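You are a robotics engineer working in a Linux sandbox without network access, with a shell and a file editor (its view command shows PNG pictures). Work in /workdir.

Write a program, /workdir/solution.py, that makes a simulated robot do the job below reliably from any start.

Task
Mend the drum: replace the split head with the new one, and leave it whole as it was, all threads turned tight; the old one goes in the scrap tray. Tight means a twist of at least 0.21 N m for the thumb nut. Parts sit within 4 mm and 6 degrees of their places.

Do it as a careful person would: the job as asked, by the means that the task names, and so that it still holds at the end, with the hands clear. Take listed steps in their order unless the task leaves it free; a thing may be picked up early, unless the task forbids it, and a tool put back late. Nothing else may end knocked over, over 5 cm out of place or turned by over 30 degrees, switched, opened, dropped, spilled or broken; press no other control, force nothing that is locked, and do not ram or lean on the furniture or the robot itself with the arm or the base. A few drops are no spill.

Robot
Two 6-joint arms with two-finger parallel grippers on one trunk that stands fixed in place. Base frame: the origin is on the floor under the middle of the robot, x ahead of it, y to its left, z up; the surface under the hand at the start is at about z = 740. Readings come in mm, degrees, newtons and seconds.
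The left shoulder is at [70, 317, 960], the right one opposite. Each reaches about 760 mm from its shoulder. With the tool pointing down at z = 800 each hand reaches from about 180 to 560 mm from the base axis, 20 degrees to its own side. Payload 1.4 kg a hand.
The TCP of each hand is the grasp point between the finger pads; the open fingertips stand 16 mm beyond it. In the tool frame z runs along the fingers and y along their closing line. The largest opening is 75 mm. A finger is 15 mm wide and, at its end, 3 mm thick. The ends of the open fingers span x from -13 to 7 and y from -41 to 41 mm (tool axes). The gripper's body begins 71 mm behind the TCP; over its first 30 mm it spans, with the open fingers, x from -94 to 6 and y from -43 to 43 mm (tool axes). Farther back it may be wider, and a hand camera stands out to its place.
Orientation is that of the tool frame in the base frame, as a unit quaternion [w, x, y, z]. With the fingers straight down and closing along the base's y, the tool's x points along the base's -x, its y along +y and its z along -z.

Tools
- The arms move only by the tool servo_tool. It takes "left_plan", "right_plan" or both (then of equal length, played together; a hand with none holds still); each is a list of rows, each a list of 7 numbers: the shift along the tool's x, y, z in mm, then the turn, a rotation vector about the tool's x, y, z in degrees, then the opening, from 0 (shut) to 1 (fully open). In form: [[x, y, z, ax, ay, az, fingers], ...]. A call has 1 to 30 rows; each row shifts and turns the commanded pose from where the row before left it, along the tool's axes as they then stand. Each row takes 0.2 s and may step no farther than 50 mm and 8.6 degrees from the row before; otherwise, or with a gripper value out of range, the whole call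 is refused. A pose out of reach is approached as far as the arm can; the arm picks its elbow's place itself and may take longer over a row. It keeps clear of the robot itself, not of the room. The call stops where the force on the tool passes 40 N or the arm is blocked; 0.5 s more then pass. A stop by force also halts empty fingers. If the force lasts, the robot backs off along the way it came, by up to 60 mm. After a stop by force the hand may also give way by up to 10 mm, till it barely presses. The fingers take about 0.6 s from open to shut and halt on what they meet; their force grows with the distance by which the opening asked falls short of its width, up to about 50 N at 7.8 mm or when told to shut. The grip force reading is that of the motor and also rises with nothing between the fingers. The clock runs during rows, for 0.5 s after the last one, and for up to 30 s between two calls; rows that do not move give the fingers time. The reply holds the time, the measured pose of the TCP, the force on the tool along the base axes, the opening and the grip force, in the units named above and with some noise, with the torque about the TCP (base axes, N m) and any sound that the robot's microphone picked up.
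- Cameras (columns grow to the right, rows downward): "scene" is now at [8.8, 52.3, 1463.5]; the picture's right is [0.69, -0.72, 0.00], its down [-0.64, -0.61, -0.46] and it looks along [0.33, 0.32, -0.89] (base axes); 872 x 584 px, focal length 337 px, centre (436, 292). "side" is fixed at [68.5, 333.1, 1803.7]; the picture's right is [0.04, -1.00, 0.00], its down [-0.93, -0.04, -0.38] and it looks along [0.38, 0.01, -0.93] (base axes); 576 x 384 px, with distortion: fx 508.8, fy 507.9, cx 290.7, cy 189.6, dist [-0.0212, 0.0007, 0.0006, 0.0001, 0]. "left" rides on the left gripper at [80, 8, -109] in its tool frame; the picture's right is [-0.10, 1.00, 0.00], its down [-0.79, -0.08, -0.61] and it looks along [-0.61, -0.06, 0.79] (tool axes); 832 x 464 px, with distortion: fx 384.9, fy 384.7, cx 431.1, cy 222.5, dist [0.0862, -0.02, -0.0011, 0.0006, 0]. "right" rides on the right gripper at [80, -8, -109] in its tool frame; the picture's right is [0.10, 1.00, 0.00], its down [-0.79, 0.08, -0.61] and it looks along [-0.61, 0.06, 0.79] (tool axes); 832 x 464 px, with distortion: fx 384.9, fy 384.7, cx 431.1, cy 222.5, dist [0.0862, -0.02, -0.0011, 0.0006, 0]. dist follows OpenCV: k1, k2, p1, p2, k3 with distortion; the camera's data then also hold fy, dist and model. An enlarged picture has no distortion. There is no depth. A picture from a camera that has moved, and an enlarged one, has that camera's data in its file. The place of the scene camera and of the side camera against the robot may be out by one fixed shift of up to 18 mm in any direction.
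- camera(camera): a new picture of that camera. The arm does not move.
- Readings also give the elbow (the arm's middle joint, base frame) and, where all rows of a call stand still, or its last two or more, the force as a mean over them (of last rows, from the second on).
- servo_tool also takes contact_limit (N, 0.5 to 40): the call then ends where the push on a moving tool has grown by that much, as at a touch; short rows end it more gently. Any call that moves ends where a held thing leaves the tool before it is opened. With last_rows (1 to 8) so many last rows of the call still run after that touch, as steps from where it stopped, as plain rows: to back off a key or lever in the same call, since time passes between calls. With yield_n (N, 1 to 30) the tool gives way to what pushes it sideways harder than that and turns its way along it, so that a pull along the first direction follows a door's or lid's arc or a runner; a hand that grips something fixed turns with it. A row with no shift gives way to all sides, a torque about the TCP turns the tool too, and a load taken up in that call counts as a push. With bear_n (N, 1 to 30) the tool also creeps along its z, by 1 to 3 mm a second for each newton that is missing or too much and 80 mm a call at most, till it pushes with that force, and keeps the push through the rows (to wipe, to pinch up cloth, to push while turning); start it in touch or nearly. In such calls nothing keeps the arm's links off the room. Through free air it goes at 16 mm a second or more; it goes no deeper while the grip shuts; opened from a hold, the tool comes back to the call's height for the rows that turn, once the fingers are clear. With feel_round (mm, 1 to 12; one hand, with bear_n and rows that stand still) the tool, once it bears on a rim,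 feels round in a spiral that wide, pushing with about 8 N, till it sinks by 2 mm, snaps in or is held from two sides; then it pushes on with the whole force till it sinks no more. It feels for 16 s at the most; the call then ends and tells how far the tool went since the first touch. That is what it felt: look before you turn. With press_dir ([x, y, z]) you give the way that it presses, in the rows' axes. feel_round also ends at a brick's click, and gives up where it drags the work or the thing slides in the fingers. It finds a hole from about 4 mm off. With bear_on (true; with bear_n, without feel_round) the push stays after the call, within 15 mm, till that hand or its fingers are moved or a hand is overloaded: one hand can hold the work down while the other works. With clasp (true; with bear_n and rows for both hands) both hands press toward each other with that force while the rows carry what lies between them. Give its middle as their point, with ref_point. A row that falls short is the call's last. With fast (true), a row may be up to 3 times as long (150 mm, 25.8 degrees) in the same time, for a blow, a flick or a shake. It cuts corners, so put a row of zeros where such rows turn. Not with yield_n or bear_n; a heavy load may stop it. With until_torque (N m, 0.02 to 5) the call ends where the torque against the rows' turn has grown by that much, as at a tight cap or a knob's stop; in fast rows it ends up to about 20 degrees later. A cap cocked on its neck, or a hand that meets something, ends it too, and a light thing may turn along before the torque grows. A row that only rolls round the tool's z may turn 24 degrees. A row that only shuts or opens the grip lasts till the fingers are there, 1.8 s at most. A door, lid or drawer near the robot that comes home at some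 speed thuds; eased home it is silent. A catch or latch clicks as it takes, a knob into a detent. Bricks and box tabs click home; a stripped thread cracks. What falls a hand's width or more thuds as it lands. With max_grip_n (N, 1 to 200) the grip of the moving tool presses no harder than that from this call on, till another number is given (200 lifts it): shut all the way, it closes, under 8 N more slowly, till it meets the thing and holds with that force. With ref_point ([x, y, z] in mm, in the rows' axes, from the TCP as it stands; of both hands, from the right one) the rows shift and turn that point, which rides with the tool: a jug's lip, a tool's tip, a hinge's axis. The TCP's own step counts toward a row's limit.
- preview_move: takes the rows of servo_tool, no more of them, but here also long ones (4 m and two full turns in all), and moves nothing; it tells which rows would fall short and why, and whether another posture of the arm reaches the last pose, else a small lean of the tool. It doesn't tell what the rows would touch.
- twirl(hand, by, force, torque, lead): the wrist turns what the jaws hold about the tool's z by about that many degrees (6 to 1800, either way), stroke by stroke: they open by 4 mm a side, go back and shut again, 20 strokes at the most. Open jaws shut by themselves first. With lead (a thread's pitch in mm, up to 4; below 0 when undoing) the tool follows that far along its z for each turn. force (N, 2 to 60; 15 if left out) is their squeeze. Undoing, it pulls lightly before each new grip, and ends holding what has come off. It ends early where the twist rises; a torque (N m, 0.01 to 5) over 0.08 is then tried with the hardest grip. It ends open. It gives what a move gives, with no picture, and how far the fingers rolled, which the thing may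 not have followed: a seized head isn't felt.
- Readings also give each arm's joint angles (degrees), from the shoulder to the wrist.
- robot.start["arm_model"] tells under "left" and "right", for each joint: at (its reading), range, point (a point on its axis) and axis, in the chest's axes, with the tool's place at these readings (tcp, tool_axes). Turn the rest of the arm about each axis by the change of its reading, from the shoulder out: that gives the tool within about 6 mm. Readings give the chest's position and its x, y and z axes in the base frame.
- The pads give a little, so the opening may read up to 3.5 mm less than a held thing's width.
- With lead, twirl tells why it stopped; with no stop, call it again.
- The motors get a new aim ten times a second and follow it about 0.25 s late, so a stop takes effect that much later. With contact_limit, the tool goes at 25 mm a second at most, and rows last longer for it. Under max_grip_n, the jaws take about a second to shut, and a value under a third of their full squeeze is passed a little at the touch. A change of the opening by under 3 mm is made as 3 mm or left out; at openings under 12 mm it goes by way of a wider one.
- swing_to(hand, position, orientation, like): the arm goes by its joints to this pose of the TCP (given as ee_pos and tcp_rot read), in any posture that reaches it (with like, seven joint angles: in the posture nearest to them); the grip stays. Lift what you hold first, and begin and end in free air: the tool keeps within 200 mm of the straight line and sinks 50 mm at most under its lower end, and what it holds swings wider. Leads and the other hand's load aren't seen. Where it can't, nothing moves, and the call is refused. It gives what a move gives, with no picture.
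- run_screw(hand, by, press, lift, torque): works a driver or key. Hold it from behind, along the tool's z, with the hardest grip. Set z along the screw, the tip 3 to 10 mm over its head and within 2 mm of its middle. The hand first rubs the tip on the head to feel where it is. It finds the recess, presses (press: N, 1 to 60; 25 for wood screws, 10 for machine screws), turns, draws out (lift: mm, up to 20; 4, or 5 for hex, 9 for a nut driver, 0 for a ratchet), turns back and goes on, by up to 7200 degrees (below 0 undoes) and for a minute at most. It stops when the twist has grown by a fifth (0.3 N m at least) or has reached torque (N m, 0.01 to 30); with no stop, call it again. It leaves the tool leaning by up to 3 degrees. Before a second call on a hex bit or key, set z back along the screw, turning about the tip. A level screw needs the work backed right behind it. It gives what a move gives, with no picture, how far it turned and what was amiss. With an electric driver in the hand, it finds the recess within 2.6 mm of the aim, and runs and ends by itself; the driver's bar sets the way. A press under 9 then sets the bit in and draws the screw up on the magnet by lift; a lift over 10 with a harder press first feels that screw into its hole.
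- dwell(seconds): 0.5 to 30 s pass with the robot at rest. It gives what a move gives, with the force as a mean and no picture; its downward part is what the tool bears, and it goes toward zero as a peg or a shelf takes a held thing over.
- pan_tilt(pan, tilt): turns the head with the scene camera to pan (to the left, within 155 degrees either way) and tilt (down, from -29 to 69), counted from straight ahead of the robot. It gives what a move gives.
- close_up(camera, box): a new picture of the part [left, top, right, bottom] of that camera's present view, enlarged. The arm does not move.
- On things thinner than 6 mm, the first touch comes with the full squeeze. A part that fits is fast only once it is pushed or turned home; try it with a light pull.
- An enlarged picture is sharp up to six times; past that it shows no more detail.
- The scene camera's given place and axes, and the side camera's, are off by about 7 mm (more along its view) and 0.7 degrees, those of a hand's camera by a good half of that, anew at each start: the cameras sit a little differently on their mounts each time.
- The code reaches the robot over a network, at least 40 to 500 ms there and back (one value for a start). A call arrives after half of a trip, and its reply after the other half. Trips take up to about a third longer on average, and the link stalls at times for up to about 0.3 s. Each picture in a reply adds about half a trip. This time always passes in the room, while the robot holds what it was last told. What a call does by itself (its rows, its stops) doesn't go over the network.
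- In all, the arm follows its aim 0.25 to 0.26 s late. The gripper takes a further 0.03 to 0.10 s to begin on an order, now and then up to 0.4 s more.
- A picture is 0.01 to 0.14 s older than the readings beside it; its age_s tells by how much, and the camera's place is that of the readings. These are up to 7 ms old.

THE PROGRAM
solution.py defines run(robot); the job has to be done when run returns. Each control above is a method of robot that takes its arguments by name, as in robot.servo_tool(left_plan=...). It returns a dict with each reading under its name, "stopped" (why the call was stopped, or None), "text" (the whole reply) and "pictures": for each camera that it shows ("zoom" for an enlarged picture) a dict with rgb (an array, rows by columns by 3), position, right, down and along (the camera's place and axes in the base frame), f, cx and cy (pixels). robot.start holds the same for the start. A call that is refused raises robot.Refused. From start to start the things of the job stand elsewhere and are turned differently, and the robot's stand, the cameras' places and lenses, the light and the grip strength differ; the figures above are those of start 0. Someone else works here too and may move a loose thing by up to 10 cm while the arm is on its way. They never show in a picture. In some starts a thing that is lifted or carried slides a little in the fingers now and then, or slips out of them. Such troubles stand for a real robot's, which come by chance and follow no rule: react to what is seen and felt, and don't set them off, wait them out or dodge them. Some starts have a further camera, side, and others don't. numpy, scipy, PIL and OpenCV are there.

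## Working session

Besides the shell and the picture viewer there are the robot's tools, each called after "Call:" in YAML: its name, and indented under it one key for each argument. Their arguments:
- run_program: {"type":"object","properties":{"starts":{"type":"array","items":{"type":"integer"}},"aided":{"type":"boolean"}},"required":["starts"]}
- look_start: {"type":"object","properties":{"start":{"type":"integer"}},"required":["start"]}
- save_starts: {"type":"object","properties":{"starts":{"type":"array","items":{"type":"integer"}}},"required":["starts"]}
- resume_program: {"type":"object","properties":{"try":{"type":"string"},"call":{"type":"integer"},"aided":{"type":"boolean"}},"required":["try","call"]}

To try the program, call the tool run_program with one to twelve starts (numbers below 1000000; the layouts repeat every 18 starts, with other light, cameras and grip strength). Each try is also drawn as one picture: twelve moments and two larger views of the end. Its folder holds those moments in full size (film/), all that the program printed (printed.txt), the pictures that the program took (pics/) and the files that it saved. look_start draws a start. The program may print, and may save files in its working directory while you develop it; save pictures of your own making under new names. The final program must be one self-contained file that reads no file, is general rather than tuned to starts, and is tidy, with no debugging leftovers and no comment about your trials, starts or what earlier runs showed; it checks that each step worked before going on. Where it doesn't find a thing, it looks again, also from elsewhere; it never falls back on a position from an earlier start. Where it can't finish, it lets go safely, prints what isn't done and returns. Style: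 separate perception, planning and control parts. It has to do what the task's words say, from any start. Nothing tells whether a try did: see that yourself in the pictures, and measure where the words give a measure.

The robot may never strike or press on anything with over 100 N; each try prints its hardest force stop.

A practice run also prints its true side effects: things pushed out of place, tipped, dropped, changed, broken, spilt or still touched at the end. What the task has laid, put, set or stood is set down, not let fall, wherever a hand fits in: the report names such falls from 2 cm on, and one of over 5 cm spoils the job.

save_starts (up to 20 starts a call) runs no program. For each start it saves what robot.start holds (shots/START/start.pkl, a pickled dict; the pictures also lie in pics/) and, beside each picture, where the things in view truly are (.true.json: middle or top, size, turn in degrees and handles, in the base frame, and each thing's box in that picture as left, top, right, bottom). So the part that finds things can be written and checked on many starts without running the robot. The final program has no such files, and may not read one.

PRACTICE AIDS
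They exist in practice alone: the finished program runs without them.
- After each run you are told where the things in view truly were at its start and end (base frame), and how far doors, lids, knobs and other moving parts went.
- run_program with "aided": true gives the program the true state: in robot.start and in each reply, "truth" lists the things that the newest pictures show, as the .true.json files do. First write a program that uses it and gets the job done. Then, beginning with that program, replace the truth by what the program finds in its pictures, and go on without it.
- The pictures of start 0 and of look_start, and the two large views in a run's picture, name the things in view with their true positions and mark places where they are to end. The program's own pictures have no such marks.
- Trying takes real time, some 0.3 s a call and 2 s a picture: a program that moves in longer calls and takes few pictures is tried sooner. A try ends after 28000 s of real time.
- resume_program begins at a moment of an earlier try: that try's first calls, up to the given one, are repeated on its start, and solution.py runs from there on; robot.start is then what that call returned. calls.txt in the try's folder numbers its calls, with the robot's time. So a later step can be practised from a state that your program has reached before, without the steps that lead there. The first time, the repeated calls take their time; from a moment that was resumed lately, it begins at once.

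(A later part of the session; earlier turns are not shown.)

```bash
cd /workdir && cat src/20_shapes.py src/25_scene.py src/30_estimate.py
```

```text
# ======================================================================================
# Perception: the shapes of the parts
# ======================================================================================

TABLE = 740.0
PLATE = np.array([(-60, -410, 870), (152, 410, 895.0)])  # corners of the robot's shoulder plate
ROD_CIRCLE, ROD_TOP = 99.0, 86.0
HEAD_SEAT, HOOP_SEAT, NUT_SEAT = 60.8, 68.8, 71.8       # undersides of the parts above the table
HEAD_RADIUS, HEAD_HEIGHT = 84.5, 16.0
HOOP_WALL, HOOP_HEIGHT = 82.6, 24.0
NUT_HEIGHT, KNOB_RADIUS, KNOB_FOOT = 37.2, 14.1, 23.3
NEW_HEAD_LEVEL = 31.0                                   # underside of the new head on its rest
TRAY_HALF, TRAY_FLOOR, TRAY_HEIGHT = 115.0, 4.0, 30.0
LEAFLET_HEIGHT = 270.0
RIM, FLANGE, EAR, KNOB, BARREL, FILM, RING, ROD, LUG, SHELL = range(10)
QUARTERS = [turn(z=90 * i) for i in range(4)]


class Group:
    """Shapes that move as one; the muted ones only hide the others."""

    def __init__(self, parts, muted=()):
        self.parts, self.muted = list(parts), list(muted)

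    def edges(self, eye):
        return np.vstack([moved_rows(T, shape.edges(apply(inv(T), eye))) for shape, T in self.parts])

    def hides(self, P, eye):
        hidden = np.zeros(len(P), bool)
        for shape, T in self.parts + self.muted:
            hidden |= shape.hides(apply(inv(T), P), apply(inv(T), eye))
        return hidden


class Nut:
    """Thumb nut; the origin is the middle of the barrel's open end."""

    def edges(self, eye):
        r = KNOB_RADIUS
        knob = [(r - 1, KNOB_FOOT), (r, KNOB_FOOT + 1), (r, NUT_HEIGHT - 2.1), (r - 2.1, NUT_HEIGHT)]
        return np.vstack([outline(knob, eye, 1.5, dark=1, tag=KNOB),
                          outline([(6.6, 0), (6.6, KNOB_FOOT)], eye, 1.5, tag=BARREL, ends=(True, False))])

    def hides(self, P, eye):
        return (behind_cylinder(P, eye, 13.2, KNOB_FOOT + 0.5, NUT_HEIGHT - 1.5)
                | behind_cylinder(P, eye, 6.2, 0.3, KNOB_FOOT))


class Hoop:
    """Hoop with four ears; the origin is the middle of its underside."""

    def __init__(self):
        ear = polyline([(89, -10, 3), (109, -10, 3), (109, 10, 3), (89, 10, 3)], tag=EAR)
        self.rows = np.vstack([circle(81.1, HOOP_HEIGHT, dark=(1, 0), tag=RIM),
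                               circle(84.1, HOOP_HEIGHT, dark=(-1, 0), tag=RIM),
                               circle(89, 3, 5, tag=FLANGE), circle(89, 0, 5, tag=FLANGE),
                               *(moved_rows(T, ear) for T in QUARTERS)])

    def edges(self, eye):
        return self.rows

    def hides(self, P, eye):
        hidden = np.zeros(len(P), bool)
        for r, z0, z1 in ((81.6, 0, 23.5), (83.6, 0, 23.5), (86, 0.4, 2.6), (88.4, 0.4, 2.6)):
            hidden |= behind_cylinder(P, eye, r, z0, z1, hollow=True)
        for T in QUARTERS:
            hidden |= behind_box(apply(T, P), apply(T, eye), (85, -9.6, 0.4), (108.6, 9.6, 2.6))
        return hidden


class Head:
    """Drum head: a film over a ring; the origin is the middle of the ring's underside."""

    def __init__(self):
        self.rows = np.vstack([circle(78.9, HEAD_HEIGHT, dark=(1, -1), tag=FILM),
                               circle(HEAD_RADIUS, 8, 4, tag=RING), circle(HEAD_RADIUS, 0, 4, tag=RING)])

    def edges(self, eye):
        return self.rows

    def hides(self, P, eye):
        return behind_cylinder(P, eye, 78.4, 1, HEAD_HEIGHT - 0.3) | behind_cylinder(P, eye, 84, 0.3, 7.7)


class Shell:
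    """Drum shell with its foot, lugs and rods; the origin is on the table under its middle."""

    def edges(self, eye):
        rows = [circle(84, 0, 5, dark=(-1, 0), tag=SHELL)]
        for T in QUARTERS:
            at = T @ shift(ROD_CIRCLE)
            rows.append(moved_rows(at, outline([(3, 46), (3, ROD_TOP)], apply(inv(at), eye), tag=ROD, ends=(False, True))))
        return np.vstack(rows)

    def hides(self, P, eye):
        hidden = behind_cylinder(P, eye, 75.5, 0, 74.5) | behind_cylinder(P, eye, 83.5, 0.3, 5)
        for T in QUARTERS:
            hidden |= behind_box(apply(T, P), apply(T, eye), (76, -6.5, 24), (105, 6.5, 44))
        return hidden


class Tray:
    """Square tray; the origin is on the table under its middle."""

    def __init__(self):
        def square(half, z):
            return [moved_rows(T, polyline([(half, -half, z), (half, half, z)], 5)) for T in QUARTERS]
        self.rows = np.vstack(square(TRAY_HALF, TRAY_HEIGHT) + square(TRAY_HALF, 0) + square(TRAY_HALF - 5, TRAY_FLOOR))

    def edges(self, eye):
        return self.rows

    def hides(self, P, eye):
        lo, hi = (TRAY_HALF - 4.5, 0.5 - TRAY_HALF, 0.3), (TRAY_HALF - 0.5, TRAY_HALF - 0.5, TRAY_HEIGHT - 0.5)
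        return np.any([behind_box(apply(T, P), apply(T, eye), lo, hi) for T in QUARTERS], 0)


class Fingers:
    """Both fingers at an opening, in the tool's frame."""

    SECTIONS = ((16, -5, 2.7), (1.5, -18, 5.2), (-11, -27, 7.4), (-48, -62, 22.4), (-62, -94, 22.8))  # z, -x end, thickness

    def __init__(self, width):
        self.half = width / 2

    def edges(self, eye):
        rows = []
        for s in (-1, 1):
            back = [(6, s * (self.half + t), z) for z, _, t in self.SECTIONS[:4]]
            face = [(x, s * self.half, z) for z, x in ((16, 6), (16, -5), (1.5, -18))]
            rows += [polyline(back, 1.0, dark=(0, -s, 0)), polyline(face, 1.5, dark=(0, s, 0)),
                     polyline([(6, s * self.half, 16), back[0]], 0.4, dark=(0, 0, -1), tag=1)]
        return np.vstack(rows)

    def hides(self, P, eye):
        return np.zeros(len(P), bool)

    def hulls(self):
        """Convex pieces that together hold the fingers and the gripper's body."""
        out = [np.array([(x, y, z) for x in (6, -94) for y in (-62, 62) for z in (-61, -85)], float)]
        for s in (-1, 1):
            corners = [[(x, s * (self.half + y), z) for x in (6, x0) for y in (0, t)] for z, x0, t in self.SECTIONS]
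            out += [np.array(a + b, float) for a, b in zip(corners[:-1], corners[1:])]
        return out


NUT, HOOP, HEAD, BARE_SHELL, TRAY = Nut(), Hoop(), Head(), Shell(), Tray()


def rod_pose(i, height=0.0):
    return QUARTERS[i] @ shift(ROD_CIRCLE, 0, height)


def drum_shape(head, hoop, nuts):
    """The drum with the parts that are on it; nuts gives the height of each nut by its rod."""
    parts = [(BARE_SHELL, np.eye(4))] + [(NUT, rod_pose(i, height)) for i, height in nuts.items()]
    return Group(parts + [(HEAD, shift(z=HEAD_SEAT))] * head + [(HOOP, shift(z=HOOP_SEAT))] * hoop)


WHOLE_DRUM = drum_shape(True, True, dict.fromkeys(range(4), NUT_SEAT))


# ======================================================================================
# Perception: a first survey of the table from the head camera
# ======================================================================================

class TopView:
    """A picture redrawn as seen from straight above, true to scale at one height over the table."""

    CELL, CORNER, CELLS = 4.0, np.array([100.0, -750.0]), (240, 430)
    GRID = CORNER + CELL * np.indices(CELLS).transpose(1, 2, 0)

    def __init__(self, pic, camera, height):
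        P = apply(inv(camera), np.dstack([self.GRID, np.full(self.CELLS, TABLE + height)]))
        px = pic.project(P)
        self.seen = pic.free(px.reshape(-1, 2)).reshape(self.CELLS) & (P[..., 2] > 25)
        rgb = np.log(pic.sample(pic.rgb, px).astype(np.float32) + 15)
        self.light = rgb.mean(-1)
        self.grain = cv2.medianBlur(np.abs(self.light - cv2.medianBlur(self.light, 5)), 5)
        self.blue = cv2.medianBlur(rgb[..., 2] - rgb[..., 0], 3)
        self.green = rgb[..., 1] - np.maximum(rgb[..., 0], rgb[..., 2])

    @classmethod
    def ring(cls, image, inner, outer):
        """Mean of an image over a ring round each cell."""
        n = int(outer / cls.CELL)
        r = cls.CELL * np.hypot(*np.mgrid[-n:n + 1, -n:n + 1])
        kernel = ((r >= inner) & (r <= outer)).astype(np.float32)
        return cv2.filter2D(image.astype(np.float32), -1, kernel / kernel.sum(), borderType=cv2.BORDER_CONSTANT)

    @classmethod
    def beside(cls, image, offset):
        return np.roll(image, tuple(-np.rint(offset[:2] / cls.CELL).astype(int)), (0, 1))

    @classmethod
    def peaks(cls, score, least, count=3):
        score = cv2.GaussianBlur(score.astype(np.float32), (0, 0), 0.7)
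        top = np.argwhere((score >= cv2.dilate(score, np.ones((21, 21), np.uint8))) & (score > least))
        return [tuple(i) for i in top[np.argsort(-score[top[:, 0], top[:, 1]])[:count]]]

    @classmethod
    def distance(cls, point):
        return np.linalg.norm(cls.GRID - point[:2], axis=-1)

    @classmethod
    def lookup(cls, image, P):
        i = np.clip(np.rint((np.asarray(P)[..., :2] - cls.CORNER) / cls.CELL).astype(int), 0, np.array(cls.CELLS) - 1)
        return image[i[..., 0], i[..., 1]]


def head_picture(data):
    """A picture from the head camera without the shoulder plate."""
    pic = Picture(data)
    corners = [(x, y, PLATE[1, 2]) for x in (20, PLATE[1, 0] + 10) for y in PLATE[:, 1]]
    pic.block(apply(inv(pic.pose), corners))
    return pic


def glare_box(pic):
    """The box round a large washed-out patch, which an enlarged picture exposes better; None if there is none."""
    glare = cv2.morphologyEx((pic.rgb[..., :2].min(-1) > 243).astype(np.uint8), cv2.MORPH_CLOSE, np.ones((9, 9), np.uint8))
    glare = cv2.morphologyEx(glare, cv2.MORPH_OPEN, np.ones((15, 15), np.uint8)) * (pic.blocked == 0)
    _, _, stats, middles = cv2.connectedComponentsWithStats(glare)
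    for (x, y, w, h, area), middle in zip(stats[1:], middles[1:]):
        if area > 0.04 * glare.size and np.abs(middle / [pic.w, pic.h] - 0.5).max() < 0.25:
            return [int(v) for v in (x, y, x + w, y + h)]
    return None


def best_level_fit(pic, camera, shape, guesses, sigma):
    """The best edge fit of a level shape near any of the guessed poses: (pose in the base frame, support)."""
    fits = [locate(pic, shape, inv(camera) @ T, np.diag(np.square(sigma))) for T in guesses]
    if not fits:
        return None, 0.0
    best = max(fits, key=lambda fit: fit.merit)
    return camera @ best.T, best.support


def find_drum(pic, camera):
    """Four dark knobs round a bright film."""
    view = TopView(pic, camera, NUT_SEAT + 30)
    bright = np.percentile(view.light[view.seen], 90)
    dark = np.clip((bright - view.light - 0.5) / 0.8, 0, 1) * view.seen
    knob, film = TopView.ring(dark, 0, 10), TopView.ring((1 - dark) * view.seen, 45, 72)
    yaws = np.arange(0, 90, 3.0)
    scores = np.array([np.min([TopView.beside(knob, ROD_CIRCLE * direction(yaw + 90 * i)) for i in range(4)], 0)
                       for yaw in yaws])
    score = (scores.max(0) - TopView.ring(dark, 88, 110)) * film
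    guesses = [upright(*TopView.GRID[i], TABLE, yaws[scores[(..., *i)].argmax()]) for i in TopView.peaks(score, 0.2)]
    T, support = best_level_fit(pic, camera, WHOLE_DRUM, guesses, (5, 5, 1, 0.3, 0.3, 3))
    note('drum', support, [score[i] for i in TopView.peaks(score, 0.2)])  #DBG
    return T if support > 0.25 else None


class Colours:
    """Sorts the cells of top views by their colour against that of the wood round the drum."""

    def __init__(self, pic, camera, drum):
        view = TopView(pic, camera, 0)
        near = view.seen & (np.abs(TopView.distance(drum[:3, 3]) - 190) < 50)
        near &= (view.light > np.median(view.light[near]) - 0.1) & (view.green < 0.1)
        self.light, self.blue, self.grain = (np.median(image[near]) for image in (view.light, view.blue, view.grain))

    def wood(self, view):
        return (view.seen & (np.abs(view.blue - self.blue + 0.09) < 0.22) & (view.green < 0.03)
                & (view.grain < 2.5 * self.grain + 0.02) & (np.abs(view.light - self.light + 0.1) < 0.4))

    def white(self, view):
        return view.seen & (view.blue > self.blue + 0.13) & (view.light > self.light - 0.25)

    @staticmethod
    def green(view):
        return view.seen & (view.green > 0.15)


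def find_new_head(pic, camera, colours, drum):
    """A white disc with wood round it."""
    view = TopView(pic, camera, NEW_HEAD_LEVEL + HEAD_HEIGHT)
    white = colours.white(view)
    score = (TopView.ring(white, 0, 74) - TopView.ring(white, 92, 112)) * (TopView.distance(drum[:3, 3]) > 150)
    guesses = [upright(*TopView.GRID[i], TABLE + NEW_HEAD_LEVEL) for i in TopView.peaks(score, 0.6, 2)]
    T, support = best_level_fit(pic, camera, HEAD, guesses, (6, 6, 1, 0.3, 0.3, 0.1))
    note('head', support, [score[i] for i in TopView.peaks(score, 0.3)])  #DBG
    return T if support > 0.2 else None


def find_tray(pic, camera, colours):
    """A green square on the wood; a part of it may be hidden."""
    view = TopView(pic, camera, TRAY_HEIGHT - 8)
    green, wood = colours.green(view).astype(np.float32), colours.wood(view).astype(np.float32)
    offsets = TopView.CELL * np.mgrid[-52:53, -52:53].transpose(1, 2, 0)
    yaws, scores = np.arange(0, 90, 3.0), []
    for yaw in yaws:
        edge = np.abs(offsets @ rotvec((0, 0, yaw))[:2, :2]).max(-1) - TRAY_HALF
        inside, round_it = (edge < 0).astype(np.float32), ((edge > 0) & (edge < 25)).astype(np.float32)
        scores.append((cv2.filter2D(green - wood, -1, inside) + cv2.filter2D(0.3 * wood - green, -1, round_it)) / inside.sum())
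    scores = np.array(scores)
    guesses = [upright(*TopView.GRID[i], TABLE, yaws[scores[(..., *i)].argmax()])
               for i in TopView.peaks(scores.max(0), 0.25, 2)]
    T, support = best_level_fit(pic, camera, TRAY, guesses, (6, 6, 1, 0.3, 0.3, 3))
    note('tray', support, [scores.max(0)[i] for i in TopView.peaks(scores.max(0), 0.1)])  #DBG
    return T if support > 0.2 else None


def largest_patch(mask, least):
    """The largest connected part of a mask, without its parts that are narrower than least mm."""
    size = int(least / TopView.CELL) | 1
    mask = cv2.morphologyEx(mask.astype(np.uint8), cv2.MORPH_OPEN, cv2.getStructuringElement(cv2.MORPH_ELLIPSE, (size, size)))
    count, labels, stats, _ = cv2.connectedComponentsWithStats(mask)
    return labels == 1 + np.argmax(stats[1:, cv2.CC_STAT_AREA]) if count > 1 else mask > 0


def convex_patch(mask):
    filled = np.zeros(mask.shape, np.uint8)
    if mask.any():
        cv2.fillConvexPoly(filled, cv2.convexHull(cv2.findNonZero(mask.astype(np.uint8))), 1)
    return filled > 0


def distance_from(mask):
    return TopView.CELL * np.minimum(cv2.distanceTransform((~mask).astype(np.uint8), cv2.DIST_L2, 5), 500)


def map_table(pic, camera, colours, round_things):
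    """Masks of the bare wood and of the leaflet, which is the large pale patch among the wood."""
    view = TopView(pic, camera, 0)
    table = largest_patch((distance_from(colours.green(view)) < 12) | colours.wood(view), 20)
    wood, pale = table & colours.wood(view), convex_patch(table) & ~table
    for T, height in round_things:
        P = T[:3, 3]
        for z in np.linspace(0, height, 4):
            scale = (camera[2, 3] - TABLE) / (camera[2, 3] - TABLE - z)
            pale &= TopView.distance(camera[:3, 3] + scale * (P - camera[:3, 3])) > 100 * scale
    pale &= distance_from(colours.white(view)) < 50
    return wood, convex_patch(largest_patch(pale, 60))


# ======================================================================================
# Perception: where the hands and the things truly are
# ======================================================================================

class Estimator:
    """Kalman filter over each arm's errors and the places (x, y, yaw) of things that stand level.
    An arm's errors: joint offsets, a shift and turn of its base, of its hand, and the joints' play."""

    JOINTS, BASE, HAND, PLAY, SIZE = slice(0, 6), slice(6, 12), slice(12, 18), slice(18, 24), 24
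    PLAY_SIZE = np.array([0.1, 0.04, 0.04, 0.08, 0.08, 0.08])
    PRIOR = np.r_[1.5, 1.5, 1.5, 4, 4, 3, 6, 6, 6, 1.2, 1.2, 1, 4, 4, 4, 1.5, 1.5, 2, PLAY_SIZE]
    PICTURE_NOISE = np.diag(np.array([0.12, 0.12, 0.12, 0.05, 0.05, 0.05]) ** 2)

    def __init__(self):
        self.x, self.P = np.zeros(0), np.zeros((0, 0))
        self.slots, self.kin = {}, {}

    def _slot(self, name, value, sigma):
        if name not in self.slots:
            self.slots[name] = np.arange(len(self.x), len(self.x) + len(value))
            self.x, self.P = np.pad(self.x, (0, len(value))), np.pad(self.P, (0, len(value)))
        i = self.slots[name]
        self.x[i], self.P[i], self.P[:, i] = value, 0, 0
        self.P[i, i] = np.square(sigma)

    def add_arm(self, side, kin):
        """The errors are large in angle but leave the fingertips near their read place, which ties them together."""
        self.kin[side] = kin
        self._slot(side, np.zeros(self.SIZE), self.PRIOR)
        q, i = np.array([0, 25, -10, 70, 0, 0.0]), self.slots[side]
        H = self._jacobian(lambda x: self.tool(side, q, x), self.x, i)[:3]
        gain = self.P @ H.T @ np.linalg.inv(H @ self.P @ H.T + 10 ** 2 * np.eye(3))
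        self.P -= gain @ H @ self.P

    def put(self, name, T, sigma=(10, 10, 5)):
        self._slot(name, [T[0, 3], T[1, 3], heading(T[:, 0])], sigma)

    def doubt(self, name, mm, degrees):
        i = self.slots[name]
        self.P[i, i] += np.square([mm, mm, degrees])

    def place(self, name, height=0.0, x=None):
        px, py, yaw = (self.x if x is None else x)[self.slots[name]]
        return upright(px, py, TABLE + height, yaw)

    def _errors(self, side, x=None):
        e = (self.x if x is None else x)[self.slots[side]]
        at = shift(*self.kin[side].base)
        return e[self.JOINTS] + e[self.PLAY], at @ twist(e[self.BASE]) @ inv(at), twist(e[self.HAND])

    def tool(self, side, q, x=None):
        """True tool pose at read joint values."""
        offsets, base, hand = self._errors(side, x)
        return base @ self.kin[side].forward(q + offsets) @ hand

    def joints(self, side, T):
        """Read joint values that put the tool truly at T."""
        offsets, base, hand = self._errors(side)
        return self.kin[side].inverse(inv(base) @ T @ inv(hand)) - offsets

    def arm_moved(self, side, change):
        """The play in a joint is forgotten as the joint moves, and the other errors drift a little."""
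        i = self.slots[side]
        keep = np.exp(-np.abs(change) / 3.0)
        play = i[self.PLAY]
        self.x[play] *= keep
        self.P[play] *= keep[:, None]
        self.P[:, play] *= keep
        self.P[play, play] += self.PLAY_SIZE ** 2 * (1 - keep ** 2)
        self.P[i[self.JOINTS], i[self.JOINTS]] += 0.02 ** 2 * min(np.abs(change).max() / 45, 1)

    @staticmethod
    def _jacobian(function, x, indices):
        H, back = np.zeros((6, len(x))), inv(function(x))
        for i in indices:
            step = x.copy()
            step[i] += 0.01
            D = back @ function(step)
            H[:, i] = np.r_[D[:3, 3], np.degrees([D[2, 1], D[0, 2], D[1, 0]])] / 0.01
        return H

    def _view(self, side, q, mount, name, height):
        def seen(x):
            return inv(self.tool(side, q, x) @ mount) @ self.place(name, height, x)
        return seen, np.r_[self.slots[side], self.slots[name]]

    def expect(self, side, q, mount, name, height=0.0):
        """Pose and covariance of a thing in the frame of a hand's camera."""
        seen, indices = self._view(side, q, mount, name, height)
        H = self._jacobian(seen, self.x, indices)
        return seen(self.x), H @ self.P @ H.T + self.PICTURE_NOISE

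    def observe(self, side, q, mount, name, height, fit):
        """Take in a fit that was made with expect's result as its prior."""
        seen, indices = self._view(side, q, mount, name, height)
        x = self.x
        for _ in range(3):
            H = self._jacobian(seen, x, indices)
            precision = np.linalg.inv(H @ self.P @ H.T + self.PICTURE_NOISE)
            gain = self.P @ H.T @ precision
            x = self.x + gain @ (untwist(inv(seen(x)) @ fit.T) + H @ (x - self.x))
        self.x = x
        self.P = self.P - gain @ H @ self.P + gain @ np.linalg.inv(fit.info + precision) @ gain.T
        self.P = (self.P + self.P.T) / 2
```

```bash
cd /workdir && cat src/40_world.py src/45_plans.py src/50_arm.py
```

```text
# ======================================================================================
# Planning: what stands where, and how far an arm keeps from it
# ======================================================================================

PARKED = np.array([75.0, -17, 15, 72, 0, 0])            # of the left arm; the right one is its mirror image


class World:
    """All that is known of the table and the parts. Things that stand on the table are kept by name."""

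    def __init__(self):
        self.estimator = Estimator()
        self.wood = self.leaflet = None                     # top views of the room to the edge of each
        self.map_shift = np.zeros(3)
        self.nuts = dict.fromkeys(range(4), NUT_SEAT)       # height of the nut on each rod
        self.hoop_on = self.head_on = True
        self.standing = {}                                  # name: (radius, height)

    def place(self, name, height=0.0):
        return self.estimator.place(name, height)

    def rod(self, i, height=0.0):
        return (self.place("drum") @ rod_pose(i, height))[:3, 3]

    def drum(self):
        return drum_shape(self.head_on, self.hoop_on, self.nuts)

    def cylinders(self):
        """(name, foot, radius, height) of upright cylinders that hold the round things."""
        top = HOOP_SEAT + HOOP_HEIGHT if self.hoop_on else HEAD_SEAT + HEAD_HEIGHT
        middle = self.place("drum")[:3, 3]
        out = [("drum", middle, HEAD_RADIUS, top)]
        for i in range(4):
            out += [("lugs", self.rod(i), 13, NUT_SEAT if self.hoop_on else 46), (f"rod {i}", self.rod(i), 3, ROD_TOP)]
            if i in self.nuts:
                out.append((f"rod {i}", self.rod(i), KNOB_RADIUS, self.nuts[i] + NUT_HEIGHT))
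        return out + [(name, self.place(name)[:3, 3], *size) for name, size in self.standing.items()]

    def clearance(self, balls, ignore=()):
        """The gap between each ball (x, y, z, radius) and the nearest obstacle."""
        def prism(side, top, bottom=-np.inf):
            over = np.maximum(z - top, bottom - z)
            return np.hypot(np.maximum(side, 0), np.maximum(over, 0)) + np.minimum(np.maximum(side, over), 0)

        P, z = balls[..., :3], balls[..., 2]
        gap = prism(np.maximum(P[..., 0] - PLATE[1, 0], np.abs(P[..., 1]) - PLATE[1, 1]), PLATE[1, 2], PLATE[0, 2]) - 8
        gap = np.minimum(gap, prism(np.hypot(P[..., 0], P[..., 1]) - 90, 1600))
        if "table" not in ignore:
            gap = np.minimum(gap, z - TABLE)
        if self.leaflet is not None:
            gap = np.minimum(gap, prism(TopView.lookup(self.leaflet, P - self.map_shift), TABLE + LEAFLET_HEIGHT) - 15)
        if "tray" in self.estimator.slots and "tray" not in ignore:
            wall = np.abs(np.abs(apply(inv(self.place("tray")), P)[..., :2]).max(-1) - TRAY_HALF + 2.5) - 2.5
            gap = np.minimum(gap, prism(wall, TABLE + TRAY_HEIGHT))
        for name, foot, radius, height in self.cylinders() if "drum" in self.estimator.slots else []:
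            if name not in ignore:
                gap = np.minimum(gap, prism(np.hypot(P[..., 0] - foot[0], P[..., 1] - foot[1]) - radius, TABLE + height))
        return gap - balls[..., 3]


def hand_balls(width):
    """Balls (x, y, z, radius) in the tool's frame that stand for the fingers, the gripper and its camera."""
    levels, backs, thick = np.array(Fingers.SECTIONS)[::-1].T
    balls = []
    for z in (16, 8, 0, -11, -24, -36, -48, -62):
        back = np.interp(z, levels, backs)
        balls += [(x, s * (width / 2 + np.interp(z, levels, thick)), z, 0)
                  for x in np.linspace(back, 6, int((6 - back) / 16) + 2) for s in (-1, 1)]
    balls += [(x, y, z, 0) for x in (-94, -44, 6) for y in (-44, 0, 44) for z in (-71, -101)]
    return np.array(balls + [(-44, 0, -125, 38), (-44, 0, -160, 38), (30, 0, -135, 18), (80, 0, -112, 31)], float)


def rim_balls(T, radius, heights):
    P = np.vstack([circle(radius, z, 25)[:, :3] for z in heights])
    return np.column_stack([apply(T, P), np.zeros(len(P))])


class Reach:
    """Which poses one arm can take and how clear of everything it then is."""

    def __init__(self, world, side, kin):
        self.world, self.side, self.kin = world, side, kin
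        self.load = np.zeros((0, 4))                        # balls of a held thing in the tool's frame
        self.other_arm = np.zeros((0, 4))

    def joints(self, T):
        return self.world.estimator.joints(self.side, T)

    def tool(self, q):
        return self.world.estimator.tool(self.side, q)

    def balls(self, q, width, load=None):
        """Balls in the base frame for the hand, its load and the forearm, at rows of joint values."""
        T = self.tool(q)
        hand = np.vstack([hand_balls(width), self.load if load is None else load])
        _, elbow, first, wrist = self.kin.frames(q)[0]
        links = np.stack([wrist, first, (2 * first + elbow) / 3, (first + 2 * elbow) / 3, elbow], -2)
        P = np.concatenate([hand[:, :3] @ np.swapaxes(T[..., :3, :3], -1, -2) + T[..., None, :3, 3], links], -2)
        radii = np.broadcast_to(np.r_[hand[:, 3], 44, 44, 40, 40, 45], P.shape[:-1])
        return np.concatenate([P, radii[..., None]], -1)

    def room(self, q, width, ignore=(), load=None, margin=3.0):
        """Least gap for each row of joint values; far below zero where they are out of reach."""
        q = np.asarray(q)
        gaps = np.full(q.shape[:-1], -999.0)
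        ok = self.kin.margin(q) > margin
        if ok.any():
            balls = self.balls(q[ok], width, load)
            gap = self.world.clearance(balls, ignore)
            for x in self.other_arm:
                gap = np.minimum(gap, np.linalg.norm(balls[..., :3] - x[:3], axis=-1) - balls[..., 3] - x[3])
            gaps[ok] = gap.min(-1)
        return gaps

    def route(self, start, goal, width, gap=20.0):
        """Joint values to pass through on a clear way from start to goal."""
        def lifted(q, rise):
            T = self.kin.forward(q)
            inward = -direction(heading(T[:3, 3] - self.kin.base))
            for pull in (0, 40, 80, 140, -40, -80):
                high = self.kin.inverse(shift(*(rise * UP + pull * inward)) @ T)
                if self.kin.margin(high) > 2:
                    return [high]
            return []

        def shortfall(stops):
            """How far the way comes too near; at its two ends it may be as near as they are."""
            q = np.vstack([np.linspace(a, b, int(np.abs(b - a).max() / 3) + 6) for a, b in zip(stops[:-1], stops[1:])])
            run = np.r_[0, np.cumsum(np.linalg.norm(np.diff(self.kin.forward(q)[:, :3, 3], axis=0), axis=1))]
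            room = self.room(q, width, margin=-20)
            need = np.minimum(np.minimum(room[0] - 3 + 0.2 * run, room[-1] - 3 + 0.2 * (run[-1] - run)), gap)
            return max((need - room).max(), 0)

        rises = (0, 40, 90, 160)
        ways = [[start, *(lifted(start, a) if a else []), *(lifted(goal, b) if b else []), goal]
                for a, b in sorted(((a, b) for a in rises for b in rises), key=sum)]
        halfway = np.r_[(start[0] + goal[0]) / 2, PARKED[1:]]
        ways += [[start, *lifted(start, 90), *via, *lifted(goal, 90), goal]
                 for via in ([halfway], [np.r_[start[0], PARKED[1:]], np.r_[goal[0], PARKED[1:]]])]
        costs = []
        for stops in ways:
            costs.append(shortfall(stops))
            if costs[-1] == 0:
                break
        note('   route', len(costs), np.round(min(costs), 1))  #DBG
        return ways[int(np.argmin(costs))][1:]


# ======================================================================================
# Planning: grips, strokes and parking places
# ======================================================================================

PINCH = np.array([-1.0, 0.0, 10.0])     # where the pads take a small thing, in the tool's frame
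KNOB_GRIP = 32.7                        # height of that point over a nut's foot
NUT_CLEAR = 42.0                        # opening at which the fingers pass round a knob


def nut_grip(foot, azimuth, lean):
    return shift(*(foot + KNOB_GRIP * UP)) @ tool_turn(azimuth, lean) @ shift(*-PINCH)


class Strokes:
    """How a nut is turned: by which arm, at what lean of the hand, and between which azimuths."""

    def __init__(self, side, lean, lo, hi):
        self.side, self.lean, self.lo, self.hi = side, lean, lo, hi
        self.middle, self.span = (lo + hi) / 2, hi - lo


def plan_strokes(world, reaches, i):
    """The longest stroke on the nut of one rod, with a hand as upright as can be."""
    options = []
    for reach in reaches:
        azimuths = heading(world.rod(i) - reach.kin.base) + np.arange(-105, 106, 5.0)
        for lean in (0, 8, 16, 24, 30, 36, -10):
            ok = np.ones(len(azimuths), bool)
            for height, slack in ((NUT_SEAT, 0), (NUT_SEAT, 12), (NUT_SEAT + 20, 0)):
                foot = world.rod(i, height) + slack * direction(azimuths.mean())
                q = reach.joints(np.array([nut_grip(foot, a, lean) for a in azimuths]))
                ok &= reach.room(q, NUT_CLEAR, [f"rod {i}"], margin=5) > 1.5
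            ends = np.flatnonzero(np.diff(np.r_[0, ok, 0])).reshape(-1, 2)
            options += [Strokes(reach.side, lean, azimuths[a], azimuths[b - 1]) for a, b in ends if b - a > 5]
    return max(options, key=lambda s: s.span - 1.5 * abs(s.lean), default=None)


def plan_view(reach, mount, target, turned=0.0, distance=250.0, lean=10.0):
    """Joint values from which the hand's camera has the target beyond its fingertips; None if there are none.
    turned counts from the arm's own line to the target."""
    sight, line = rotvec((0, -28, 0)) @ UP, heading(target - reach.kin.base)
    options = [(abs(a) / 15 + abs(b - lean) / 10 + abs(d) / 25, tool_turn(line + turned + a, b), distance + d)
               for a in (0, -20, 20, -45, 45) for b in (-10, 0, 10, 20, 30, 40, 50, 60) for d in (0, -30, 30, -60, 60, 110)]
    options.sort(key=lambda option: option[0])
    q = reach.joints(np.array([shift(*(target - apply(R, mount[:3, 3] + d * sight))) @ R for _, R, d in options]))
    good = np.flatnonzero(reach.room(q, 75) > 20)
    return q[good[0]] if len(good) else None


def plan_spot(world, reach, radius, near, grips, width, keep_out):
    """A bare place on the table near a point, and the grip with which a held thing can be set down there.
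    grips(place) lists the tool poses to choose from; keep_out holds balls that the arms will need room for."""
    places = np.dstack([TopView.GRID, np.full(TopView.CELLS, TABLE)])[::3, ::3].reshape(-1, 3)
    edge = TopView.lookup(world.wood, places - world.map_shift) - radius
    places, edge = places[edge > 25], edge[edge > 25]
    gap = world.clearance(np.column_stack([places + 15 * UP, np.full(len(places), radius)]), ["table"])
    for x in keep_out:
        gap = np.minimum(gap, np.hypot(*(places - x[:3]).T[:2]) - radius - x[3] + 30)
    cost = np.linalg.norm(places - near, axis=1) - 3 * np.minimum(edge, 70) - 3 * np.minimum(gap, 60)
    for place in places[gap > 35][np.argsort(cost[gap > 35])[:400]]:
        poses = np.array(grips(place))
        room = np.minimum(reach.room(reach.joints(poses), width, ["table"], margin=8),
                          reach.room(reach.joints(shift(z=60) @ poses), width, margin=3))
        if room.max() > 15:
            return place, poses[np.argmax(room > 15)]
    return None


# ======================================================================================
# Control: one arm
# ======================================================================================

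class Arm:
    """Moves a hand to true poses: it undoes the estimated errors and leads each joint by its friction."""

    FRICTION = np.array([0.25, 0.6, 0.7, 0.4, 0.35, 0.35])
    FULL_WIDTH = 75.0

    def __init__(self, robot, side, world):
        self.robot, self.side, self.estimator = robot, side, world.estimator
        self.kin = Kinematics(robot.start, side)
        self.estimator.add_arm(side, self.kin)
        self.reach = Reach(world, side, self.kin)
        self.q = None
        self._read(robot.start)
        self.command, self.aim, self.way = self.q.copy(), self.q.copy(), np.zeros(6)
        self.friction, self.sag = self.FRICTION.copy(), np.zeros(6)
        self.opening = self.width
        self.given_mounts = [inv(self.kin.forward(self.q)) @ Picture(robot.start["pictures"][side]).pose]
        self.mount = self.given_mounts[0]

    def _read(self, reply):
        name = self.side + "_"
        R = Rotation.from_quat(reply[name + "tcp_rot"], scalar_first=True).as_matrix()
        q = self.kin.inverse(pose(R, reply[name + "ee_pos"]))
        if self.q is not None:
            self.estimator.arm_moved(self.side, q - self.q)
        self.q, self.reply = q, reply
        self.force = np.array(reply.get(name + "mean force", reply[name + "force"]))
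        self.torque = np.array(reply[name + "torque"])
        self.width = reply[name + "grip_width"]

    @property
    def tool(self):
        return self.estimator.tool(self.side, self.q)

    @property
    def camera(self):
        return self.tool @ self.mount

    def joints(self, T):
        return self.estimator.joints(self.side, T)

    def reaches(self, T, margin=2.0):
        return self.kin.margin(self.joints(T)) > margin

    def picture(self, box=None, masked=True):
        """A picture from the hand's camera, and the joint values at that moment."""
        if box is None:
            pic = Picture(self.robot.camera(camera=self.side)["pictures"][self.side])
        else:
            pic = Picture(self.robot.close_up(camera=self.side, box=[int(v) for v in box])["pictures"]["zoom"])
        first = self.given_mounts[0]
        self.given_mounts.append(inv(self.kin.forward(self.q)) @ pic.pose)
        given = first @ twist(np.median([untwist(inv(first) @ T) for T in self.given_mounts], axis=0))
        self.q = self.kin.inverse(pic.pose @ inv(given))
        if masked:
            for hull in Fingers(self.width).hulls():
                pic.block(apply(inv(self.mount), hull))
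        return pic

    def _send(self, commands, openings, **options):
        """Play commanded joint values as rows; returns why the robot stopped early, or None."""
        most = 3.0 if options.get("fast") else 1.0
        rows, ends, at = [], [], self.kin.forward(self.command)
        for q, opening in zip(commands, openings):
            goal = self.kin.forward(q)
            step = untwist(inv(at) @ goal)
            count = int(max(np.linalg.norm(step[:3]) / 49, np.linalg.norm(step[3:]) / 8.55) / most) + 1
            for k in range(count, 0, -1):
                step = np.round(untwist(inv(at) @ goal) / k, 8)
                at = at @ twist(step)
                rows.append([*step.tolist(), float(np.clip(opening / self.FULL_WIDTH, 0, 1))])
                ends.append((at, opening))
        for i in range(0, len(rows), 30):
            self._read(self.robot.servo_tool(**{self.side + "_plan": rows[i:i + 30]}, **options))
            at, self.opening = ends[min(i + 30, len(rows)) - 1]
            self.command = self.kin.inverse(at)
            if self.reply["stopped"] or "out of reach" in self.reply["text"]:
                self.command, self.aim, self.way = self.q.copy(), self.q.copy(), np.zeros(6)
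                return self.reply["stopped"] or "out of reach"
        return None

    def play(self, path, openings=None, free=False, **options):
        """Follow read joint values, each joint led by its friction in the way that it is going.
        A move through free air also tells how large that friction is."""
        commands, trailing, run = [], self.q.copy() if free else self.aim.copy(), np.zeros(6)
        for q in path:
            way = np.where(np.abs(q - trailing) > 0.03, np.sign(q - trailing), self.way)
            run = np.where(way == self.way, run, 0) + 0.7 * np.abs(q - trailing)
            trailing += 0.7 * (q - trailing)
            self.way, self.aim = way, q
            commands.append(q + self.sag + way * self.friction)
        stopped = self._send(commands, [self.opening] * len(path) if openings is None else openings, **options)
        if free and not stopped:
            short = np.clip(self.aim - self.q, -0.6, 0.6) * (run > 0.8)
            self.sag = self.sag + 0.15 * short
            self.friction = np.clip(self.friction + 0.15 * short * self.way, 0.3 * self.FRICTION, 3 * self.FRICTION)
        return stopped

    def line(self, T, step=25.0, angle=6.0):
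        """Read joint values along the straight way to a true pose."""
        start = self.estimator.tool(self.side, self.aim)
        move = untwist(inv(start) @ T)
        count = int(max(np.linalg.norm(move[:3]) / step, np.linalg.norm(move[3:]) / angle)) + 1
        return list(self.joints(np.array([between(start, T, (k + 1) / count) for k in range(count)])))

    def glide(self, T, step=25.0, angle=6.0, rest=1, **options):
        """Go straight to a true pose."""
        path = self.line(T, step, angle)
        return self.play(path + path[-1:] * rest, **options)

    def travel(self, goal, opening=None, step=35.0, angle=7.5, rest=2):
        """Go by the joints, on a clear way, to read joint values; each leg starts and ends gently."""
        opening = self.opening if opening is None else opening
        path = [self.aim]
        for stop in self.reach.route(self.aim, goal, max(self.width, opening)):
            poses = self.kin.forward(np.linspace(path[-1], stop, 9))
            moves = np.array([untwist(inv(a) @ b) for a, b in zip(poses[:-1], poses[1:])])
            count = int(8 * max(np.linalg.norm(moves[:, :3], axis=1).max() / step,
                                np.linalg.norm(moves[:, 3:], axis=1).max() / angle)) + 2
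            speed = np.minimum(np.minimum(np.arange(count), np.arange(count)[::-1]) + 1, 2.0)
            path += list(path[-1] + np.outer(np.cumsum(speed) / speed.sum(), stop - path[-1]))
        path = path[1:] + [goal] * rest
        return self.play(path, [opening] * len(path), free=True)

    def relax(self):
        """Stop pressing on anything: aim at where the hand is."""
        self.aim, self.way = self.q.copy(), np.zeros(6)
        self._send([self.q + self.sag], [self.opening])

    def lower(self, T, most=12.0, way=-UP):
        """Go to a true pose and on past it until the hand is held back; returns how far past it the hand got,
        or None if it met nothing."""
        for beyond in np.arange(6.0, most + 7, 4.0):
            self.glide(shift(*(beyond * way)) @ T, step=3)
            past = (self.tool[:3, 3] - T[:3, 3]) @ way
            note('   lower', beyond, 'miss', self.tool[:3, 3] - T[:3, 3], 'F', self.force)  #DBG
            if beyond - past > 5:
                return past
        return None

    def grip(self, opening, **options):
        """Set the fingers' opening in mm with the arm at rest; returns the width that they reach."""
        self._send([self.command], [opening], **options)
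        return self.width
```

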